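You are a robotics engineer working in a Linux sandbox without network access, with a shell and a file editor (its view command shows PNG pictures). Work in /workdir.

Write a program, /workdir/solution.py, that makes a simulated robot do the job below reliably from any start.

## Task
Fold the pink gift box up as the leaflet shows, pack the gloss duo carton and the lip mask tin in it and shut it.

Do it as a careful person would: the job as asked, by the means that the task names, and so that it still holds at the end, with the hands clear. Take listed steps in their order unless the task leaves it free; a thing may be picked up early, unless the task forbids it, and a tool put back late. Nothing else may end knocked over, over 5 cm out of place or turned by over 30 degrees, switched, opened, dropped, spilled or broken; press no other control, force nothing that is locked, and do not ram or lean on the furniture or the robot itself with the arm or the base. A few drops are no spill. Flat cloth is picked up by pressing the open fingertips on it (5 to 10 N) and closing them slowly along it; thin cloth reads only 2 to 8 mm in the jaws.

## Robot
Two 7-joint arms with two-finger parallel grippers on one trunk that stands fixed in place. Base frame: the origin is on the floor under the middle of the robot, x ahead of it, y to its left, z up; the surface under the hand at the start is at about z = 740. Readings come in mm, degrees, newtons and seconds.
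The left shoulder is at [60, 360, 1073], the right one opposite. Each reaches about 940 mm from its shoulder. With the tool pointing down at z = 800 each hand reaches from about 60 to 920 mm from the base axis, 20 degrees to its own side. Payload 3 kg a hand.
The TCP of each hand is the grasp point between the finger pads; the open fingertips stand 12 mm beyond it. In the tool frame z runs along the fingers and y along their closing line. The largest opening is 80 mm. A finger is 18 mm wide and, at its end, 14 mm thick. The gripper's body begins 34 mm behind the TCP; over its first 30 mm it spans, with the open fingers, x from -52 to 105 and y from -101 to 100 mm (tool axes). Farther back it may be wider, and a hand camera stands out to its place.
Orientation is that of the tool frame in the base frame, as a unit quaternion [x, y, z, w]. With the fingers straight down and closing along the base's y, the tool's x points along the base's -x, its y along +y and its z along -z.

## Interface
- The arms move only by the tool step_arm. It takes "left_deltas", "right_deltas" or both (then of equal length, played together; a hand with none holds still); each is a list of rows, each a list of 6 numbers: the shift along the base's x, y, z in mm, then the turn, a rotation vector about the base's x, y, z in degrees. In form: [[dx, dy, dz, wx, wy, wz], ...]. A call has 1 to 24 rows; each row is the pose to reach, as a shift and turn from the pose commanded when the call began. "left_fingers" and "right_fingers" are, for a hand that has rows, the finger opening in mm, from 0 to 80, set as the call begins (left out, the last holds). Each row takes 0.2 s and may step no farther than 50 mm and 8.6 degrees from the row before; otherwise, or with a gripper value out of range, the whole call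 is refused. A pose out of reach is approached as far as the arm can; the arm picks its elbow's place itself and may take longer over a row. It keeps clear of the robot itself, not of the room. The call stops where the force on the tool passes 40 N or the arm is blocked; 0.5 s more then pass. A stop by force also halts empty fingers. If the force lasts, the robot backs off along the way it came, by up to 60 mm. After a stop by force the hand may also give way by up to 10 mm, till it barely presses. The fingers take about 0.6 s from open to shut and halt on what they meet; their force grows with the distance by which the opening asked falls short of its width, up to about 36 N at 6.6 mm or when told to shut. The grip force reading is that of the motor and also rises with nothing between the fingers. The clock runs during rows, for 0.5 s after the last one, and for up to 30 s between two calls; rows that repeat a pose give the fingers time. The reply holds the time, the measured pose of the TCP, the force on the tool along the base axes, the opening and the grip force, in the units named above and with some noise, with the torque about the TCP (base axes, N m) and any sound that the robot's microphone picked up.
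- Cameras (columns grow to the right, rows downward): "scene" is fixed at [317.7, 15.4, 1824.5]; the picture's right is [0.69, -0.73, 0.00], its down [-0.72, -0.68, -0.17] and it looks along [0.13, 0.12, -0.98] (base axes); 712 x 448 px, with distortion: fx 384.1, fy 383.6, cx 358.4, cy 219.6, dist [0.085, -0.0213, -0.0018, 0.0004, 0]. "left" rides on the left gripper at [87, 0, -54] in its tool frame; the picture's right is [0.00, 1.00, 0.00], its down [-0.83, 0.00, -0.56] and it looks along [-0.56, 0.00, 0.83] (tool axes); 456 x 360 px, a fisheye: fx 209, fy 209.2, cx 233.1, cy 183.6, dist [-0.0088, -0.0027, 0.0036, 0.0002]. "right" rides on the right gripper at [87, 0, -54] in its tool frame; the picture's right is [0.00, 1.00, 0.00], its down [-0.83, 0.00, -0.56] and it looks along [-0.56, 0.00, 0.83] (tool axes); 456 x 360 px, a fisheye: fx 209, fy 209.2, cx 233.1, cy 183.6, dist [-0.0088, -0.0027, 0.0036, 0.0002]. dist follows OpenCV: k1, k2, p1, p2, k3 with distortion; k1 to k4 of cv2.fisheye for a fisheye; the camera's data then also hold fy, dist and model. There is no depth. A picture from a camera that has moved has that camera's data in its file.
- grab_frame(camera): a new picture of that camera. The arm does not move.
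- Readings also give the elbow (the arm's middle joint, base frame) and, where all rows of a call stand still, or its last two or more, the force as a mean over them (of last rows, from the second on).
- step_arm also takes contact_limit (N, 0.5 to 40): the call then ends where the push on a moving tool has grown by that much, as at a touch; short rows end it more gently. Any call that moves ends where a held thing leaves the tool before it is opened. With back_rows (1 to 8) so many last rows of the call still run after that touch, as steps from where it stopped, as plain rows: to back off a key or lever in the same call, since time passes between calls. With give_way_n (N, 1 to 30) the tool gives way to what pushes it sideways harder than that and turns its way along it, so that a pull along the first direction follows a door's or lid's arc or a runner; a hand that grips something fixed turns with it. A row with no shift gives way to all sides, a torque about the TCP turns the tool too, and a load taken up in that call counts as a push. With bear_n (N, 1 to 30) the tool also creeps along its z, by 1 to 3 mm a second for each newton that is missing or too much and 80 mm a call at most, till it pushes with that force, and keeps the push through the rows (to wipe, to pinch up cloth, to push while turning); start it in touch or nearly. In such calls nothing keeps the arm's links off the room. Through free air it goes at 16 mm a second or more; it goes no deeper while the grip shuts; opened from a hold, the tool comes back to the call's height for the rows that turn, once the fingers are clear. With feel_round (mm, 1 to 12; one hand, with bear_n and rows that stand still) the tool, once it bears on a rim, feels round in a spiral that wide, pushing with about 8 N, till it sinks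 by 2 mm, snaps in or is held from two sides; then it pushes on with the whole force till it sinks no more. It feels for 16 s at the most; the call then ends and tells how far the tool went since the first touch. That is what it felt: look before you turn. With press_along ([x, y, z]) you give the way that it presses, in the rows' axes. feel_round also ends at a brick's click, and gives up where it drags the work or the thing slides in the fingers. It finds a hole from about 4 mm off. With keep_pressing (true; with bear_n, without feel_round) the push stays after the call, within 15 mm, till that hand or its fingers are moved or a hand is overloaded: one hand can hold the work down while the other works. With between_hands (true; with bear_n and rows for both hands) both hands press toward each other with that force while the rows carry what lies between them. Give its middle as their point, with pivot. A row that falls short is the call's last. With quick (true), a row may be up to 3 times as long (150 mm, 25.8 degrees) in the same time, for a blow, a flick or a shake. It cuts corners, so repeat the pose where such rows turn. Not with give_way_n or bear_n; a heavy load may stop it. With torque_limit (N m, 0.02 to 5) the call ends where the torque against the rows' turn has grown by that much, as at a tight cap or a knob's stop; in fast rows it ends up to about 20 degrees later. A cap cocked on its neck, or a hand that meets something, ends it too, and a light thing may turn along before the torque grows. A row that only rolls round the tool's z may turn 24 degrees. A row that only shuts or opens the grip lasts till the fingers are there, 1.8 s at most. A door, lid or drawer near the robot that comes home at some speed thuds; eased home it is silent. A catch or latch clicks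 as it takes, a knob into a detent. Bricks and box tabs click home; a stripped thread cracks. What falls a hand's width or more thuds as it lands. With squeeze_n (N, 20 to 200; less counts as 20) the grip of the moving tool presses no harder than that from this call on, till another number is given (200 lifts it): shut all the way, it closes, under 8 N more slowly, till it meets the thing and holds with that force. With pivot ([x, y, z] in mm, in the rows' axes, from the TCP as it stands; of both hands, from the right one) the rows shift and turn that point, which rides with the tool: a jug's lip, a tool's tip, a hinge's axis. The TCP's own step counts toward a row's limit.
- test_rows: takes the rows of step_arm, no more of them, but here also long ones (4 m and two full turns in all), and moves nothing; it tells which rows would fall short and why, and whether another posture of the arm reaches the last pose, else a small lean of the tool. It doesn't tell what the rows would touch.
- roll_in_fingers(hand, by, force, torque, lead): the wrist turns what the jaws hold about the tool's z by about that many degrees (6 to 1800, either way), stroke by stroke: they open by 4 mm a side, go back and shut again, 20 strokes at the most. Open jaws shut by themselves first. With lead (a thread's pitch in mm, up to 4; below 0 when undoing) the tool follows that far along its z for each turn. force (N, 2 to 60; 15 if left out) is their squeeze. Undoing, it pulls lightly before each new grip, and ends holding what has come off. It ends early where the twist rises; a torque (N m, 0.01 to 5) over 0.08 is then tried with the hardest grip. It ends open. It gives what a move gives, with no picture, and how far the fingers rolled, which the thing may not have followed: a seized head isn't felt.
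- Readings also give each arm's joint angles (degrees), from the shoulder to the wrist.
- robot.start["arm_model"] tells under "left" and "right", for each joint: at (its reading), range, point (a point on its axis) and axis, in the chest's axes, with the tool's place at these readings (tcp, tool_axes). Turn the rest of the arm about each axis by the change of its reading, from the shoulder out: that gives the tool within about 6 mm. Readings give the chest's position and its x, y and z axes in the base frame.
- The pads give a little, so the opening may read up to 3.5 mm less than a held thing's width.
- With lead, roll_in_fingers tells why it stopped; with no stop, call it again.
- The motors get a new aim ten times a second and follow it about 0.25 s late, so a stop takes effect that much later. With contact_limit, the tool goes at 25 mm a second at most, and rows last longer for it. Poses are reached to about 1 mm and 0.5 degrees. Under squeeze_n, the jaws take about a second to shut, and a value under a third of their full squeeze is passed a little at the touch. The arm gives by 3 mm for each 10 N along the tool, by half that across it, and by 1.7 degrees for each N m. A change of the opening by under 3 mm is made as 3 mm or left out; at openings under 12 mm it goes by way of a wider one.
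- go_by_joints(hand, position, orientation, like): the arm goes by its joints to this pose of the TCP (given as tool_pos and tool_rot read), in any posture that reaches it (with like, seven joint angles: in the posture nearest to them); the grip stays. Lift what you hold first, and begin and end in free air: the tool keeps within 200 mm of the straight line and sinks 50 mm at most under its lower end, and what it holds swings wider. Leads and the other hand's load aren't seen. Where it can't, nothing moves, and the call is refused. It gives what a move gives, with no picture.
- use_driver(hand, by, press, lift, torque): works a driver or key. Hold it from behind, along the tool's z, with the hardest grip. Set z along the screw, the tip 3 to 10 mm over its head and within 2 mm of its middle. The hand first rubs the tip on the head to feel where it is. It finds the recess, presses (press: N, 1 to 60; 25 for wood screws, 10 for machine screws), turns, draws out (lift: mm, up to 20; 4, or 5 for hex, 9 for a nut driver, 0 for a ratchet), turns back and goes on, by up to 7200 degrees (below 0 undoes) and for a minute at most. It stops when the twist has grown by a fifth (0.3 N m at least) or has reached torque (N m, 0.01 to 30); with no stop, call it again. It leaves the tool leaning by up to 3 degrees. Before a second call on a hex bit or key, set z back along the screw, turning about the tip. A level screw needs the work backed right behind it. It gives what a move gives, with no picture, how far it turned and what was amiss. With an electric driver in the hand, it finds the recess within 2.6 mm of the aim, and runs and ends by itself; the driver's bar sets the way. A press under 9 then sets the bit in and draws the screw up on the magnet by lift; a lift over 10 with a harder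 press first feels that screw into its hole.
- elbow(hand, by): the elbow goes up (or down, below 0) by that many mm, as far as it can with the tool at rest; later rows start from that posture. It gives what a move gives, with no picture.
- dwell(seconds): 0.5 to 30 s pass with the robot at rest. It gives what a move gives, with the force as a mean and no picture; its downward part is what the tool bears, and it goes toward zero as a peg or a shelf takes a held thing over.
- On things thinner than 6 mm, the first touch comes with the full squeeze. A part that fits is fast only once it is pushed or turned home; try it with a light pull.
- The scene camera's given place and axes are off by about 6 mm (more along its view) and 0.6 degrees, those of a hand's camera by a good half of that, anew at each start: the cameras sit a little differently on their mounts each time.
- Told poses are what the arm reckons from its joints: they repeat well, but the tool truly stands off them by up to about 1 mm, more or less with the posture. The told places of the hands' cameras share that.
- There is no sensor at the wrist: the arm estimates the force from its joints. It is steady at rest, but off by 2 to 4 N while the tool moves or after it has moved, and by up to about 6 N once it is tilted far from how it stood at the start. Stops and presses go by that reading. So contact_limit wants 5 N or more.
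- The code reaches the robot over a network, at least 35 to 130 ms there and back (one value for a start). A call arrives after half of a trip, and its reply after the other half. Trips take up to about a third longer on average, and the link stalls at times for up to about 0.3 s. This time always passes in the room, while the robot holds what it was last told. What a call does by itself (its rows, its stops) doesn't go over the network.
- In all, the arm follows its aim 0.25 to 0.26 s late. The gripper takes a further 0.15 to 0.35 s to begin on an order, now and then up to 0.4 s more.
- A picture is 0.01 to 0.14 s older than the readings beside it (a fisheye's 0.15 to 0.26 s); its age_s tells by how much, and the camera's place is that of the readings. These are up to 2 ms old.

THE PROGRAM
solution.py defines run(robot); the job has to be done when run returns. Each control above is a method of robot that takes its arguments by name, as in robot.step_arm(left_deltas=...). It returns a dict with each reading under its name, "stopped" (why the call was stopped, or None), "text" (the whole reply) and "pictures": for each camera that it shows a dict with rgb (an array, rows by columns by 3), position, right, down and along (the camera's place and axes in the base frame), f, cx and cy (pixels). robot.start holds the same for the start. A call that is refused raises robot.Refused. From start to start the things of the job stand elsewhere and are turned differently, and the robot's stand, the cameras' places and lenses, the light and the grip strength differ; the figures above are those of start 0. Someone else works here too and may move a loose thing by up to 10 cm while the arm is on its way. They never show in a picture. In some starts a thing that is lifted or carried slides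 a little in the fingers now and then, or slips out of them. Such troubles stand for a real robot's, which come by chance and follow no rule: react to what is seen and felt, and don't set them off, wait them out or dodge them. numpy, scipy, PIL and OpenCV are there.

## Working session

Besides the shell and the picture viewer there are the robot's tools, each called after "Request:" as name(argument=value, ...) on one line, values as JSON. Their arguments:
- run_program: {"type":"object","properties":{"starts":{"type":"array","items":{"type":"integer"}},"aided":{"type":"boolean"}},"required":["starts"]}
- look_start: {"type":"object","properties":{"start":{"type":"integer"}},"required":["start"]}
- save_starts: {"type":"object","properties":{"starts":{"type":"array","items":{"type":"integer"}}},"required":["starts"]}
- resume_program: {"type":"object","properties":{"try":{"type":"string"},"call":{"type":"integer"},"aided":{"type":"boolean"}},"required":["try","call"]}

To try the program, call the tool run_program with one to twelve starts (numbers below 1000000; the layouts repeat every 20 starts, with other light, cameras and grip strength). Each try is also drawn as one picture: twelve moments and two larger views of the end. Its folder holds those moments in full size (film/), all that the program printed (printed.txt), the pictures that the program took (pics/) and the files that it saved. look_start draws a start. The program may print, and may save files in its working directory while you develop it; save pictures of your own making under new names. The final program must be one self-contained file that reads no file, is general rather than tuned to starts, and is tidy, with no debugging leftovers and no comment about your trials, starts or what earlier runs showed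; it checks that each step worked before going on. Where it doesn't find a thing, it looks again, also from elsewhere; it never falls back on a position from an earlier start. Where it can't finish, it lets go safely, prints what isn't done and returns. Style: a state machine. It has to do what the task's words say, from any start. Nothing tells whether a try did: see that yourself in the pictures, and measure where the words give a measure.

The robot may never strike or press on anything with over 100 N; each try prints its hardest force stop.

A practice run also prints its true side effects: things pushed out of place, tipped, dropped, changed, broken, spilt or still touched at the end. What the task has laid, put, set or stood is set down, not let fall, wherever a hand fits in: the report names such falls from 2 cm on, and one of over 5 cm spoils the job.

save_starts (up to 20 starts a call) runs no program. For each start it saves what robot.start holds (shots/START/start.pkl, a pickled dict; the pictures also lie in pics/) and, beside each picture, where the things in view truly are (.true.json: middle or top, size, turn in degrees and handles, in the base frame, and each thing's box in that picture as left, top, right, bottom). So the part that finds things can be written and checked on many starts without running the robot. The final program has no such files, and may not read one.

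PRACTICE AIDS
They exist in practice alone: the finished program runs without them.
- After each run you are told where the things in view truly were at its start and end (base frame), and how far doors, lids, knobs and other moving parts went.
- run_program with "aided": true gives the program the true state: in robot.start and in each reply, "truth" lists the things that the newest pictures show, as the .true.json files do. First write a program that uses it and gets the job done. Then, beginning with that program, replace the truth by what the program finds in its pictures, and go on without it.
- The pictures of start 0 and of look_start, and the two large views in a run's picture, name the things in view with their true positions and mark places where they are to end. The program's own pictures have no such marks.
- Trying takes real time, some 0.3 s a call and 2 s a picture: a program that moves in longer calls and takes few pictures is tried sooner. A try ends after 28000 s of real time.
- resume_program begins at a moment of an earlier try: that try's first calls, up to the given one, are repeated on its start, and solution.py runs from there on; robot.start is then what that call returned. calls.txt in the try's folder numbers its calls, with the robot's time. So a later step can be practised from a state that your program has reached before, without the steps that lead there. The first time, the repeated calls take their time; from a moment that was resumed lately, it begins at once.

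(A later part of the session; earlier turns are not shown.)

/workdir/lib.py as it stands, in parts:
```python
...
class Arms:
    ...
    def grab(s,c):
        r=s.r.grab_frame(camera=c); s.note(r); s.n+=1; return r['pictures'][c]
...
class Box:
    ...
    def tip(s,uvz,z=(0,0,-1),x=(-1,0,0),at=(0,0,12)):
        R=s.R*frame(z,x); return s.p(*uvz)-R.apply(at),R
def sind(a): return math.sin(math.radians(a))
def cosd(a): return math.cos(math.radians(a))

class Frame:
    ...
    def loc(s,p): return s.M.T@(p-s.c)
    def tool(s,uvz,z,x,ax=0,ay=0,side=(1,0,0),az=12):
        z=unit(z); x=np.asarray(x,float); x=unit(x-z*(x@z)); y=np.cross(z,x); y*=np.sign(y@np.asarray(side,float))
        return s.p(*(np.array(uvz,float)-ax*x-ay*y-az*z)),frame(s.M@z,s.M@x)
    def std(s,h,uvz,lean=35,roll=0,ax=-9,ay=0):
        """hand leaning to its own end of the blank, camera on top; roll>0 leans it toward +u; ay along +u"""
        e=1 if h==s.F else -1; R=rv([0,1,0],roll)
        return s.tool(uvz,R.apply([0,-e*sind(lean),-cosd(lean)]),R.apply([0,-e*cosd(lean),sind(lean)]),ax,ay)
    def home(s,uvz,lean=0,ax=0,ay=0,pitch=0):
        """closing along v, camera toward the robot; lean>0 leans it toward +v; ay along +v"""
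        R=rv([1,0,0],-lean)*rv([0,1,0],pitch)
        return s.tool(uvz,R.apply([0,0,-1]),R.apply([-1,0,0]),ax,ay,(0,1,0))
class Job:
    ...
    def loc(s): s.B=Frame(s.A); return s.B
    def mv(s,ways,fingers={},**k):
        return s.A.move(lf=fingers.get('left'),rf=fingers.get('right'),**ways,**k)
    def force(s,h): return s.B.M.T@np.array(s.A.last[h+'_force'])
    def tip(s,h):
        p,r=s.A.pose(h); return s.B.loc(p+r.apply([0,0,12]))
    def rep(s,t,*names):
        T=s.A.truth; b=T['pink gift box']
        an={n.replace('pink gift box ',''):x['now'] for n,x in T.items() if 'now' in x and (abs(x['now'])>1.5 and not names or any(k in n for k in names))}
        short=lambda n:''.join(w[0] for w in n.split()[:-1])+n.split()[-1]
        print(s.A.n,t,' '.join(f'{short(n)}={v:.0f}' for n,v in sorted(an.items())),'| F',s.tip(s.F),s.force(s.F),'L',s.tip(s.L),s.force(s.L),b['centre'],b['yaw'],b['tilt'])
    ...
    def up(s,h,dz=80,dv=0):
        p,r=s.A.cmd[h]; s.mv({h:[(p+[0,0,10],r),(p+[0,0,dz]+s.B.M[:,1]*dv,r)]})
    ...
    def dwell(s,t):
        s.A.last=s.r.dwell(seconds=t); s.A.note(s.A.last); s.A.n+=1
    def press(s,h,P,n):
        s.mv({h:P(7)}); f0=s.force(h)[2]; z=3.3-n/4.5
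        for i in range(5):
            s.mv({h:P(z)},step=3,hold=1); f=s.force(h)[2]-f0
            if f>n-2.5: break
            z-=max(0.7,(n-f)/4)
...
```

```bash
cd /workdir && cat >> lib.py <<'E'
    def flap(s,n=12,top=170):
        B=s.B; h=s.L; hinge,length=280,36; edge=hinge+length
        P=lambda v,z,lean:B.tool((0,-v,z),(0,sind(lean),-cosd(lean)),(0,-cosd(lean),-sind(lean)),-9,0)
        s.mv({h:[B.home((0,-330,110),-10),P(edge+10,80,3)]},{h:30}); s.mv({h:P(edge+8,10,3)},step=25); s.mv({h:P(edge+5,1,3)},step=2,hold=1); s.rep('at')
        f0=-s.force(h)[1]; d=5
        for i in range(5):
            s.mv({h:P(edge-d,1,3)},step=1.5,hold=1); f=-s.force(h)[1]-f0; s.rep(f'push {d:.1f} {f:.1f}')
            if f>n-2: break
            d+=min(6,(n-f)/1.3)
        s.mv({h:P(edge-d-1,4,3)},step=1.5,hold=1); s.rep('up')
        W=[P(hinge-(d+1)*(1-a/120)+length*cosd(a),length*sind(a),max(3,a/5)) for a in range(10,56,5)]
        s.mv({h:W[:4]},step=5,hold=1); s.rep('arc')
        s.mv({h:W[4:]},step=5,hold=5); s.rep('arc')
        lean=15
        s.mv({h:[P(edge+4,length*sind(45),10),P(edge+12,20,lean),P(edge+8,6,lean)]},step=10); s.rep('off')
        W=[]
        for a in range(20,91,10):
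            z=min(max(6,length*sind(a)-10),length-11)
            W.append(P(hinge+length*cosd(a)-(length*sind(a)-z)*np.tan(np.radians(min(lean,90-a)))-2+4*sind(a),z,lean))
        s.mv({h:W},step=5,hold=1); s.rep('90')
        r=length-9
        W=[P(hinge+r*cosd(a)+2*sind(a),r*sind(a)+2-2*cosd(a),lean) for a in np.linspace(100,top,6)]
        s.mv({h:W},step=8); s.dwell(5); s.rep('top')
        s.mv({h:W[::-1]+[P(hinge+10,r,lean),P(hinge+25,r,lean),P(hinge+30,80,lean)]},step=8); s.rep('off')
E
cat > solution.py <<'E'
import sys, os
sys.path.insert(0,'/workdir')
from lib import *
def run(robot):
    J=Job(robot); F,L=J.F,J.L
    J.A.grab('scene'); J.A.grab(F); B=J.loc()
    _rep=J.rep
    J.rep=lambda t,*n:_rep(t,'lid','back wall')
    J.mv({L:J.B.std(L,(0,-310,110))})
    J.flap()
    J.A.grab(L); J.up(F); J.A.grab('scene'); J.A.grab(F)
E
```

```text
(no output)
```

Request:
resume_program(try="032_start0", call=163, aided=true)

```text
start 0: the program ran to its end; ended at 333 s after 20 calls; force stops 1, the hardest at 40 N; side effects: none; picture: runs/037_start0/film.png
truly, at the start (base frame, mm): pink gift box middle [541.0, 72.0, 741.0], turned 180.0 degrees; gloss duo carton middle [520.0, 392.0, 749.0], turned 59.0 degrees; pink gift box inside top [541.0, 70.0, 743.0], turned 180.0 degrees; lip mask tin middle [532.0, -317.0, 749.0], turned -88.0 degrees; pink gift box left lid wing middle [645.0, -135.0, 741.0], turned to 0.0 degrees (shut 90.0, open 0.0); pink gift box lid flap middle [541.0, -226.0, 741.0], turned to 0.0 degrees (shut 90.0, open 0.0); pink gift box lid middle [541.0, -132.0, 741.0], turned to 0.0 degrees (shut 90.0, open 0.0); pink gift box left back ear middle [655.0, -32.0, 741.0], turned to 0.0 degrees (shut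 90.0, open 0.0); pink gift box back wall middle [541.0, -33.0, 741.0], turned to -0.0 degrees (shut 90.0, open 0.0); pink gift box inner wall middle [541.0, 227.0, 741.0], turned to 0.0 degrees (shut 90.0, open 0.0); pink gift box wall top middle [541.0, 202.0, 741.0], turned to -0.0 degrees (shut 90.0, open 0.0); pink gift box right lid wing middle [437.0, -134.0, 741.0], turned to 0.0 degrees (shut 90.0, open 0.0); pink gift box front wall middle [541.0, 176.0, 741.0], turned to -0.0 degrees (shut 90.0, open 0.0); pink gift box left front ear middle [655.0, 178.0, 741.0], turned to -0.0 degrees (shut 90.0, open 0.0); pink gift box left side middle [655.0, 72.0, 741.0], turned to 0.0 degrees (shut 90.0, open 0.0); pink gift box right back ear middle [427.0, -32.0, 741.0], turned to 0.0 degrees (shut 90.0, open 0.0)
truly, at the end (base frame, mm): pink gift box middle [558.0, 78.0, 742.0], turned -176.0 degrees; gloss duo carton middle [520.0, 392.0, 749.0], turned 59.0 degrees; pink gift box inside top [558.0, 76.0, 743.0], turned -176.0 degrees; lip mask tin middle [532.0, -317.0, 749.0], turned -88.0 degrees; pink gift box lid flap middle [580.0, -219.0, 742.0], turned to 1.2 degrees (shut 90.0, open 0.0); pink gift box back wall middle [566.0, -26.0, 742.0], turned to -0.1 degrees (shut 90.0, open 0.0); pink gift box lid middle [573.0, -125.0, 741.0], turned to 0.0 degrees (shut 90.0, open 0.0); pink gift box right back ear middle [498.0, -5.0, 765.0], turned to 89.2 degrees (shut 90.0, open 0.0); pink gift box left back ear middle [631.0, 3.0, 765.0], turned to 84.6 degrees (shut 90.0, open 0.0); pink gift box right lid wing middle [480.0, -135.0, 757.0], turned to 65.0 degrees (shut 90.0, open 0.0); pink gift box left lid wing middle [666.0, -121.0, 758.0], turned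 to 70.1 degrees (shut 90.0, open 0.0); pink gift box right side middle [467.0, 71.0, 764.0], turned to 88.7 degrees (shut 90.0, open 0.0); pink gift box left side middle [650.0, 85.0, 764.0], turned to 88.7 degrees (shut 90.0, open 0.0); pink gift box wall top middle [552.0, 156.0, 787.0], turned to 81.2 degrees (shut 90.0, open 0.0); pink gift box inner wall middle [553.0, 153.0, 765.0], turned to 97.7 degrees (shut 90.0, open 0.0); gift box leaflet middle [922.0, 109.0, 873.0], turned -103.0 degrees
truly, parts that move: pink gift box left lid wing turns from 90 (shut) to 0 (open) degrees: 0 at the start, 0 to 122.3 on the way, 70.1 at the end; pink gift box lid flap turns from 90 (shut) to 0 (open) degrees: 0 at the start, 0 to 2.5 on the way, 1.2 at the end; pink gift box lid turns from 90 (shut) to 0 (open) degrees: 0 at the start, 0 to 0.8 on the way, 0 at the end; pink gift box left back ear turns from 90 (shut) to 0 (open) degrees: 0 at the start, 0 to 84.7 on the way, 84.6 at the end; pink gift box back wall turns from 90 (shut) to 0 (open) degrees: -0 at the start, -0.1 to -0 on the way, -0.1 at the end; pink gift box inner wall turns from 90 (shut) to 0 (open) degrees: 0 at the start, 0 to 97.9 on the way, 97.7 at the end; pink gift box wall top turns from 90 (shut) to 0 (open) degrees: -0 at the start, -0 to 81.2 on the way, 81.2 at the end; pink gift box right lid wing turns from 90 (shut) to 0 (open) degrees: 0 at the start, -0.1 to 113.9 on the way, 65 at the end
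7 at bwall=-0 llwing=70 lid=0 lflap=0 rlwing=65 | F [  -0.4 -157.6    7.6] [-1.2  0.4 19.3] L [   0.7 -329.3    1.2] [ 2.1 -1.2  1.2] [559.0, 77.0, 742.0] -176.0 0
8 push 5.0 10.5 bwall=-0 llwing=70 lid=0 lflap=0 rlwing=65 | F [  -0.2 -157.     7.6] [-1.7  2.4 19.5] L [   0.4 -324.3    1. ] [  0.8 -11.7   1.3] [559.0, 77.0, 742.0] -176.0 0
9 up bwall=-0 llwing=70 lid=0 lflap=2 rlwing=65 | F [  -0.1 -156.3    7.6] [-1.9  4.  19.6] L [   0.3 -323.7    4. ] [  0.7 -13.4  -0.9] [559.0, 78.0, 742.0] -176.0 0
10 arc bwall=-0 llwing=70 lid=0 lflap=1 rlwing=65 | F [   0.  -156.3    7.6] [-1.7  3.7 19.5] L [   0.3 -316.6   14.9] [ 0.9 -1.8  0.7] [559.0, 78.0, 742.0] -176.0 0
11 arc bwall=-0 llwing=70 lid=0 lflap=1 rlwing=65 | F [   0.  -156.3    7.7] [-1.7  3.4 19.3] L [   0.1 -305.8   28.6] [ 0.  -1.2  0.7] [559.0, 78.0, 742.0] -176.0 0
12 off bwall=-0 llwing=70 lid=0 lflap=1 rlwing=65 | F [   0.  -156.4    7.7] [-1.7  3.1 19.2] L [  -0.3 -332.3    4.5] [-1.1  0.9  1.2] [559.0, 78.0, 742.0] -176.0 0
13 90 bwall=-0 llwing=70 lid=0 lflap=1 rlwing=65 | F [   0.  -156.4    7.7] [-1.6  3.3 19.4] L [   0.2 -289.9   23.9] [ 0.8 -1.5 -3.1] [559.0, 78.0, 742.0] -176.0 0
15 top bwall=-0 llwing=70 lid=0 lflap=1 rlwing=65 | F [   0.2 -156.5    7.7] [-1.5  2.9 19.2] L [  -0.2 -261.6    6.9] [ 1.7 -2.4 -0.7] [559.0, 78.0, 742.0] -176.0 0
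16 off bwall=-0 llwing=70 lid=0 lflap=1 rlwing=65 | F [   0.1 -156.6    7.7] [-0.9  2.6 18.7] L [  -0.3 -318.4   78.4] [ 0.1 -1.7 -1.5] [559.0, 78.0, 742.0] -176.0 0
```

```bash
cd /workdir && python - <<'E'
s=open('/workdir/lib.py').read()
s=s.replace("s.mv({h:P(edge+5,1,3)},step=2,hold=1)","s.mv({h:P(edge+5,-0.5,2)},step=2,hold=1)").replace("s.mv({h:P(edge-d,1,3)},step=1.5,hold=1)","s.mv({h:P(edge-d,-0.5,2)},step=1.5,hold=1)")
s=s.replace("s.mv({h:P(edge-d-1,4,3)},step=1.5,hold=1); s.rep('up')","s.mv({h:P(edge-d-1,3,3)},step=1.5,hold=1); s.rep('up')")
open('/workdir/lib.py','w').write(s)
E
sed -i 's/    J.flap()/    p,r=J.A.cmd[F]; J.mv({F:(p-[0,0,2],r)},step=1,hold=1); J.flap(20)/' solution.py
```

```text
(no output)
```

Request:
resume_program(try="032_start0", call=163, aided=true)

```text
start 0: the program ran to its end; ended at 336 s after 22 calls; force stops 0; side effects: none; picture: runs/038_start0/film.png
truly, at the start (base frame, mm): pink gift box middle [541.0, 72.0, 741.0], turned 180.0 degrees; gloss duo carton middle [520.0, 392.0, 749.0], turned 59.0 degrees; pink gift box inside top [541.0, 70.0, 743.0], turned 180.0 degrees; lip mask tin middle [532.0, -317.0, 749.0], turned -88.0 degrees; pink gift box left lid wing middle [645.0, -135.0, 741.0], turned to 0.0 degrees (shut 90.0, open 0.0); pink gift box lid flap middle [541.0, -226.0, 741.0], turned to 0.0 degrees (shut 90.0, open 0.0); pink gift box lid middle [541.0, -132.0, 741.0], turned to 0.0 degrees (shut 90.0, open 0.0); pink gift box left back ear middle [655.0, -32.0, 741.0], turned to 0.0 degrees (shut 90.0, open 0.0); pink gift box back wall middle [541.0, -33.0, 741.0], turned to -0.0 degrees (shut 90.0, open 0.0); pink gift box inner wall middle [541.0, 227.0, 741.0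], turned to 0.0 degrees (shut 90.0, open 0.0); pink gift box wall top middle [541.0, 202.0, 741.0], turned to -0.0 degrees (shut 90.0, open 0.0); pink gift box right lid wing middle [437.0, -134.0, 741.0], turned to 0.0 degrees (shut 90.0, open 0.0); pink gift box front wall middle [541.0, 176.0, 741.0], turned to -0.0 degrees (shut 90.0, open 0.0); pink gift box left front ear middle [655.0, 178.0, 741.0], turned to -0.0 degrees (shut 90.0, open 0.0); pink gift box left side middle [655.0, 72.0, 741.0], turned to 0.0 degrees (shut 90.0, open 0.0); pink gift box right back ear middle [427.0, -32.0, 741.0], turned to 0.0 degrees (shut 90.0, open 0.0)
truly, at the end (base frame, mm): pink gift box middle [559.0, 79.0, 742.0], turned -176.0 degrees; gloss duo carton middle [520.0, 392.0, 749.0], turned 59.0 degrees; pink gift box inside top [559.0, 77.0, 743.0], turned -176.0 degrees; lip mask tin middle [532.0, -317.0, 749.0], turned -88.0 degrees; pink gift box lid flap middle [580.0, -218.0, 742.0], turned to 1.1 degrees (shut 90.0, open 0.0); pink gift box back wall middle [567.0, -25.0, 742.0], turned to -0.1 degrees (shut 90.0, open 0.0); pink gift box lid middle [574.0, -124.0, 741.0], turned to 0.1 degrees (shut 90.0, open 0.0); pink gift box right back ear middle [498.0, -4.0, 765.0], turned to 89.2 degrees (shut 90.0, open 0.0); pink gift box left back ear middle [631.0, 3.0, 765.0], turned to 84.6 degrees (shut 90.0, open 0.0); pink gift box right lid wing middle [480.0, -134.0, 757.0], turned to 65.0 degrees (shut 90.0, open 0.0); pink gift box left lid wing middle [667.0, -120.0, 758.0], turned to 70.1 degrees (shut 90.0, open 0.0); pink gift box right side middle [467.0, 72.0, 764.0], turned to 88.7 degrees (shut 90.0, open 0.0); pink gift box left side middle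 [651.0, 85.0, 764.0], turned to 88.7 degrees (shut 90.0, open 0.0); pink gift box wall top middle [554.0, 157.0, 787.0], turned to 81.2 degrees (shut 90.0, open 0.0); pink gift box inner wall middle [554.0, 153.0, 765.0], turned to 97.7 degrees (shut 90.0, open 0.0); gift box leaflet middle [922.0, 109.0, 873.0], turned -103.0 degrees
truly, parts that move: pink gift box left lid wing turns from 90 (shut) to 0 (open) degrees: 0 at the start, 0 to 70.1 on the way, 70.1 at the end; pink gift box lid flap turns from 90 (shut) to 0 (open) degrees: 0 at the start, 0 to 2.4 on the way, 1.1 at the end; pink gift box lid turns from 90 (shut) to 0 (open) degrees: 0 at the start, 0 to 0.2 on the way, 0.1 at the end; pink gift box left back ear turns from 90 (shut) to 0 (open) degrees: 0 at the start, 0 to 84.6 on the way, 84.6 at the end; pink gift box back wall turns from 90 (shut) to 0 (open) degrees: -0 at the start, -0.1 to -0 on the way, -0.1 at the end; pink gift box inner wall turns from 90 (shut) to 0 (open) degrees: 0 at the start, 0 to 97.8 on the way, 97.7 at the end; pink gift box wall top turns from 90 (shut) to 0 (open) degrees: -0 at the start, -0 to 81.2 on the way, 81.2 at the end; pink gift box right lid wing turns from 90 (shut) to 0 (open) degrees: 0 at the start, 0 to 65 on the way, 65 at the end
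8 at bwall=-0 llwing=70 lid=0 lflap=0 rlwing=65 | F [  -0.4 -157.6    7.5] [-2.1  0.9 23.5] L [   0.5 -329.1    0.9] [ 1.5 -1.2  1.7] [559.0, 77.0, 742.0] -176.0 0
9 push 5.0 13.8 bwall=-0 llwing=70 lid=0 lflap=0 rlwing=65 | F [  -0.2 -157.5    7.5] [-2.2  1.6 23.6] L [   0.4 -324.9    0.8] [ -0.4 -15.    2. ] [559.0, 77.0, 742.0] -176.0 0
10 push 9.8 21.7 bwall=-0 llwing=70 lid=0 lflap=0 rlwing=65 | F [   0.2 -155.2    7.6] [-2.5  7.2 24.6] L [   0.7 -322.6    0.7] [ -0.1 -22.9   3.2] [559.0, 79.0, 742.0] -176.0 0
11 up bwall=-0 llwing=70 lid=0 lflap=2 rlwing=65 | F [   0.5 -154.     7.4] [-3.3  9.3 24.4] L [   0.4 -321.5    2.6] [  1.6 -20.2   0.9] [560.0, 80.0, 742.0] -176.0 0
12 arc bwall=-0 llwing=70 lid=0 lflap=1 rlwing=65 | F [   0.7 -154.7    7.6] [-1.8  6.6 23.6] L [  -0.4 -312.2   14.6] [ 0.7 -3.1 -2. ] [560.0, 80.0, 742.0] -176.0 0
13 arc bwall=-0 llwing=70 lid=0 lflap=1 rlwing=65 | F [   0.7 -154.9    7.6] [-1.7  6.3 23.6] L [   0.1 -302.9   28.5] [-1.7  0.6  0.8] [560.0, 79.0, 742.0] -176.0 0
14 off bwall=-0 llwing=70 lid=0 lflap=1 rlwing=65 | F [   0.7 -154.9    7.6] [-1.8  6.2 23.8] L [  -0.1 -331.9    4.7] [ 0.7 -0.1 -1.3] [560.0, 79.0, 742.0] -176.0 0
15 90 bwall=-0 llwing=70 lid=0 lflap=1 rlwing=65 | F [   0.7 -155.     7.6] [-1.6  5.8 23.6] L [  -0.1 -290.1   23.1] [-0.2 -2.3 -1. ] [560.0, 79.0, 742.0] -176.0 0
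17 top bwall=-0 llwing=70 lid=0 lflap=1 rlwing=65 | F [   0.7 -155.2    7.6] [-1.2  5.4 23.3] L [  -0.3 -261.9    7. ] [-0.1 -2.6  0.2] [560.0, 79.0, 742.0] -176.0 0
18 off bwall=-0 llwing=70 lid=0 lflap=1 rlwing=65 | F [   1.  -155.6    7.5] [-1.2  5.5 23.1] L [  -0.1 -317.8   77.7] [ 0.2 -1.5 -1.2] [560.0, 79.0, 742.0] -176.0 0
```

```bash
cd /workdir && cat > solution.py <<'E'
import sys, os
sys.path.insert(0,'/workdir')
from lib import *
def run(robot):
    J=Job(robot); F,L=J.F,J.L
    J.A.grab('scene'); J.A.grab(F); B=J.loc()
    _rep=J.rep
    J.rep=lambda t,*n:_rep(t,'flap','lid') if 0 else print(J.A.n,t,[J.A.truth['pink gift box '+k]['now'] for k in ('lid','lid flap')],J.force(F),J.tip(L),J.force(L))
    J.mv({L:J.B.std(L,(0,-330,110))}); J.up(F)
    R=lambda z:B.tool((0,-137,z),(0,-sind(8),-cosd(8)),(0,cosd(8),-sind(8)),9,0)
    J.mv({F:[B.home((0,-100,120)),R(90)],L:B.home((0,-340,100),-5)})
    J.press(F,R,26); J.rep('hold')
    h=L; e=-1; w=10; hinge,length=280,36; edge=316; n=18
    P=lambda v,z,lean:B.home((0,e*v,z),e*lean,ay=e*w/2)
    J.mv({h:P(edge+10,80,5)},{h:w}); J.mv({h:P(edge+8,10,5)},step=25); J.mv({h:P(edge+5,-0.5,4)},step=2,hold=1); J.rep('at')
    f0=e*J.force(h)[1]; d=5
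    for i in range(5):
        J.mv({h:P(edge-d,-0.5,4)},step=1.5,hold=1); f=e*J.force(h)[1]-f0; J.rep(f'push {d:.1f} {f:.1f}')
        if f>n-2: break
        d+=min(6,(n-f)/1.5)
    for a in (3,6,9,12,15,18,22,26,30,35,40,45,50):
        J.mv({h:P(hinge-d*(1-max(0,a-20)/60)+length*cosd(a),length*sind(a),max(4,a/5))},step=2,hold=1); J.rep(f'a{a}')
    J.dwell(2)
    J.mv({h:[P(edge+4,length*sind(45),10),P(edge+15,80,10)]},step=10); J.rep('off')
    J.A.grab(L); J.A.grab('scene'); J.A.grab(F)
E
```

```text
(no output)
```

Request:
resume_program(try="032_start0", call=163, aided=true)

```text
start 0: the program ran to its end; ended at 341 s after 34 calls; force stops 1, the hardest at 40 N; side effects: gift box lid is still touched; picture: runs/039_start0/film.png
truly, at the start (base frame, mm): pink gift box middle [541.0, 72.0, 741.0], turned 180.0 degrees; gloss duo carton middle [520.0, 392.0, 749.0], turned 59.0 degrees; pink gift box inside top [541.0, 70.0, 743.0], turned 180.0 degrees; lip mask tin middle [532.0, -317.0, 749.0], turned -88.0 degrees; pink gift box left lid wing middle [645.0, -135.0, 741.0], turned to 0.0 degrees (shut 90.0, open 0.0); pink gift box lid flap middle [541.0, -226.0, 741.0], turned to 0.0 degrees (shut 90.0, open 0.0); pink gift box lid middle [541.0, -132.0, 741.0], turned to 0.0 degrees (shut 90.0, open 0.0); pink gift box left back ear middle [655.0, -32.0, 741.0], turned to 0.0 degrees (shut 90.0, open 0.0); pink gift box back wall middle [541.0, -33.0, 741.0], turned to -0.0 degrees (shut 90.0, open 0.0); pink gift box inner wall middle [541.0, 227.0, 741.0], turned to 0.0 degrees (shut 90.0, open 0.0); pink gift box wall top middle [541.0, 202.0, 741.0], turned to -0.0 degrees (shut 90.0, open 0.0); pink gift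 box right lid wing middle [437.0, -134.0, 741.0], turned to 0.0 degrees (shut 90.0, open 0.0); pink gift box front wall middle [541.0, 176.0, 741.0], turned to -0.0 degrees (shut 90.0, open 0.0); pink gift box left front ear middle [655.0, 178.0, 741.0], turned to -0.0 degrees (shut 90.0, open 0.0); pink gift box left side middle [655.0, 72.0, 741.0], turned to 0.0 degrees (shut 90.0, open 0.0); pink gift box right back ear middle [427.0, -32.0, 741.0], turned to 0.0 degrees (shut 90.0, open 0.0)
truly, at the end (base frame, mm): pink gift box middle [561.0, 76.0, 742.0], turned -176.0 degrees; lip mask tin middle [532.0, -317.0, 749.0], turned -88.0 degrees; pink gift box back wall middle [569.0, -28.0, 741.0], turned to -0.2 degrees (shut 90.0, open 0.0); pink gift box lid middle [576.0, -127.0, 741.0], turned to 0.2 degrees (shut 90.0, open 0.0); pink gift box right back ear middle [500.0, -7.0, 764.0], turned to 89.2 degrees (shut 90.0, open 0.0); pink gift box left back ear middle [634.0, 1.0, 764.0], turned to 84.6 degrees (shut 90.0, open 0.0); pink gift box lid flap middle [583.0, -221.0, 741.0], turned to -0.0 degrees (shut 90.0, open 0.0); pink gift box right lid wing middle [482.0, -137.0, 757.0], turned to 65.0 degrees (shut 90.0, open 0.0); pink gift box left lid wing middle [669.0, -123.0, 758.0], turned to 70.1 degrees (shut 90.0, open 0.0); pink gift box right side middle [469.0, 69.0, 764.0], turned to 88.7 degrees (shut 90.0, open 0.0); pink gift box left side middle [653.0, 83.0, 764.0], turned to 88.7 degrees (shut 90.0, open 0.0); pink gift box inner wall middle [555.0, 151.0, 765.0], turned to 97.7 degrees (shut 90.0, open 0.0); pink gift box wall top middle [555.0, 154.0, 787.0], turned to 81.2 degrees (shut 90.0, open 0.0); gift box leaflet middle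 [922.0, 109.0, 873.0], turned -103.0 degrees
truly, parts that move: pink gift box left lid wing turns from 90 (shut) to 0 (open) degrees: 0 at the start, 0 to 70.1 on the way, 70.1 at the end; pink gift box lid flap turns from 90 (shut) to 0 (open) degrees: 0 at the start, -0.1 to 0.3 on the way, -0 at the end; pink gift box lid turns from 90 (shut) to 0 (open) degrees: 0 at the start, 0 to 0.2 on the way, 0.2 at the end; pink gift box left back ear turns from 90 (shut) to 0 (open) degrees: 0 at the start, 0 to 84.6 on the way, 84.6 at the end; pink gift box back wall turns from 90 (shut) to 0 (open) degrees: -0 at the start, -0.2 to -0 on the way, -0.2 at the end; pink gift box inner wall turns from 90 (shut) to 0 (open) degrees: 0 at the start, 0 to 97.8 on the way, 97.7 at the end; pink gift box wall top turns from 90 (shut) to 0 (open) degrees: -0 at the start, -0 to 81.2 on the way, 81.2 at the end; pink gift box right lid wing turns from 90 (shut) to 0 (open) degrees: 0 at the start, 0 to 65 on the way, 65 at the end
  # 7 ['stopped in row 3 (left hand): the force on the tool passed its limit at 40 N (the readings are from after the stop); the commanded pose is now the measured one']
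STOP stopped in row 3 (left hand): the force on the tool passed its limit at 40 N (the readings are from after the stop); the commanded pose is now the measured one
11 hold [0.2, 0.3] [-7.3  4.4 27.7] [  -0.1 -339.4  101.1] [ 1.3 -0.7  0.3]
14 at [0.2, -0.1] [-5.6  5.1 27.3] [   0.5 -315.6    2.9] [-1.9 -0.5  6.1]
15 push 5.0 13.5 [0.2, -0.1] [-5.3  5.4 27.4] [   1.1 -311.9    2.8] [ -1.  -14.    6.3]
16 push 8.0 18.7 [0.2, -0.1] [-6.1  6.2 27.8] [   1.  -311.2    2.9] [  0.6 -19.2   4.3]
17 a3 [0.2, 0.2] [-6.   6.8 28. ] [   0.4 -310.9    3.4] [  0.6 -17.5   0.6]
18 a6 [0.2, -0.0] [-6.   5.8 27.7] [   0.3 -302.     4.8] [-0.4 -1.2 -0.8]
19 a9 [0.2, -0.0] [-5.9  5.6 27.6] [   0.3 -302.7    7.2] [-0.  -0.2 -0.5]
20 a12 [0.2, -0.0] [-5.3  4.9 26.8] [   0.2 -301.8    9.2] [ 0.4 -1.4  0.2]
21 a15 [0.2, -0.0] [-5.8  5.4 27.6] [  -0.4 -301.6   10.8] [ 1.6 -2.6 -1.4]
22 a18 [0.2, -0.0] [-5.7  5.3 27.6] [   0.2 -301.    12.8] [ 1.2 -1.3 -0.6]
23 a22 [0.2, -0.0] [-5.7  5.2 27.5] [   0.4 -300.3   14.8] [ 1.  -0.4 -1.4]
24 a26 [0.2, -0.0] [-5.9  5.5 27.5] [   0.4 -299.8   17.5] [-0.5 -1.5  1.8]
25 a30 [0.2, -0.0] [-5.8  5.4 27.3] [   0.7 -299.6   20.2] [ 0.6 -0.6  1.1]
26 a35 [0.2, -0.0] [-5.9  5.1 27.4] [   0.3 -298.2   22.4] [ 2.4 -1.8 -0.3]
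27 a40 [0.2, -0.0] [-5.7  5.3 27.5] [   0.2 -297.2   24.7] [-0.7 -1.5 -1.6]
28 a45 [0.2, -0.0] [-5.4  5.  27. ] [  -0.1 -296.3   27.5] [-0.1 -1.9 -1.6]
29 a50 [0.2, -0.0] [-5.6  5.1 27.5] [   0.5 -294.2   29.8] [1.  0.8 0.3]
31 off [0.2, -0.0] [-5.3  4.9 27.3] [  -0.2 -325.8   81.8] [-1.1 -0.7  0.9]
```

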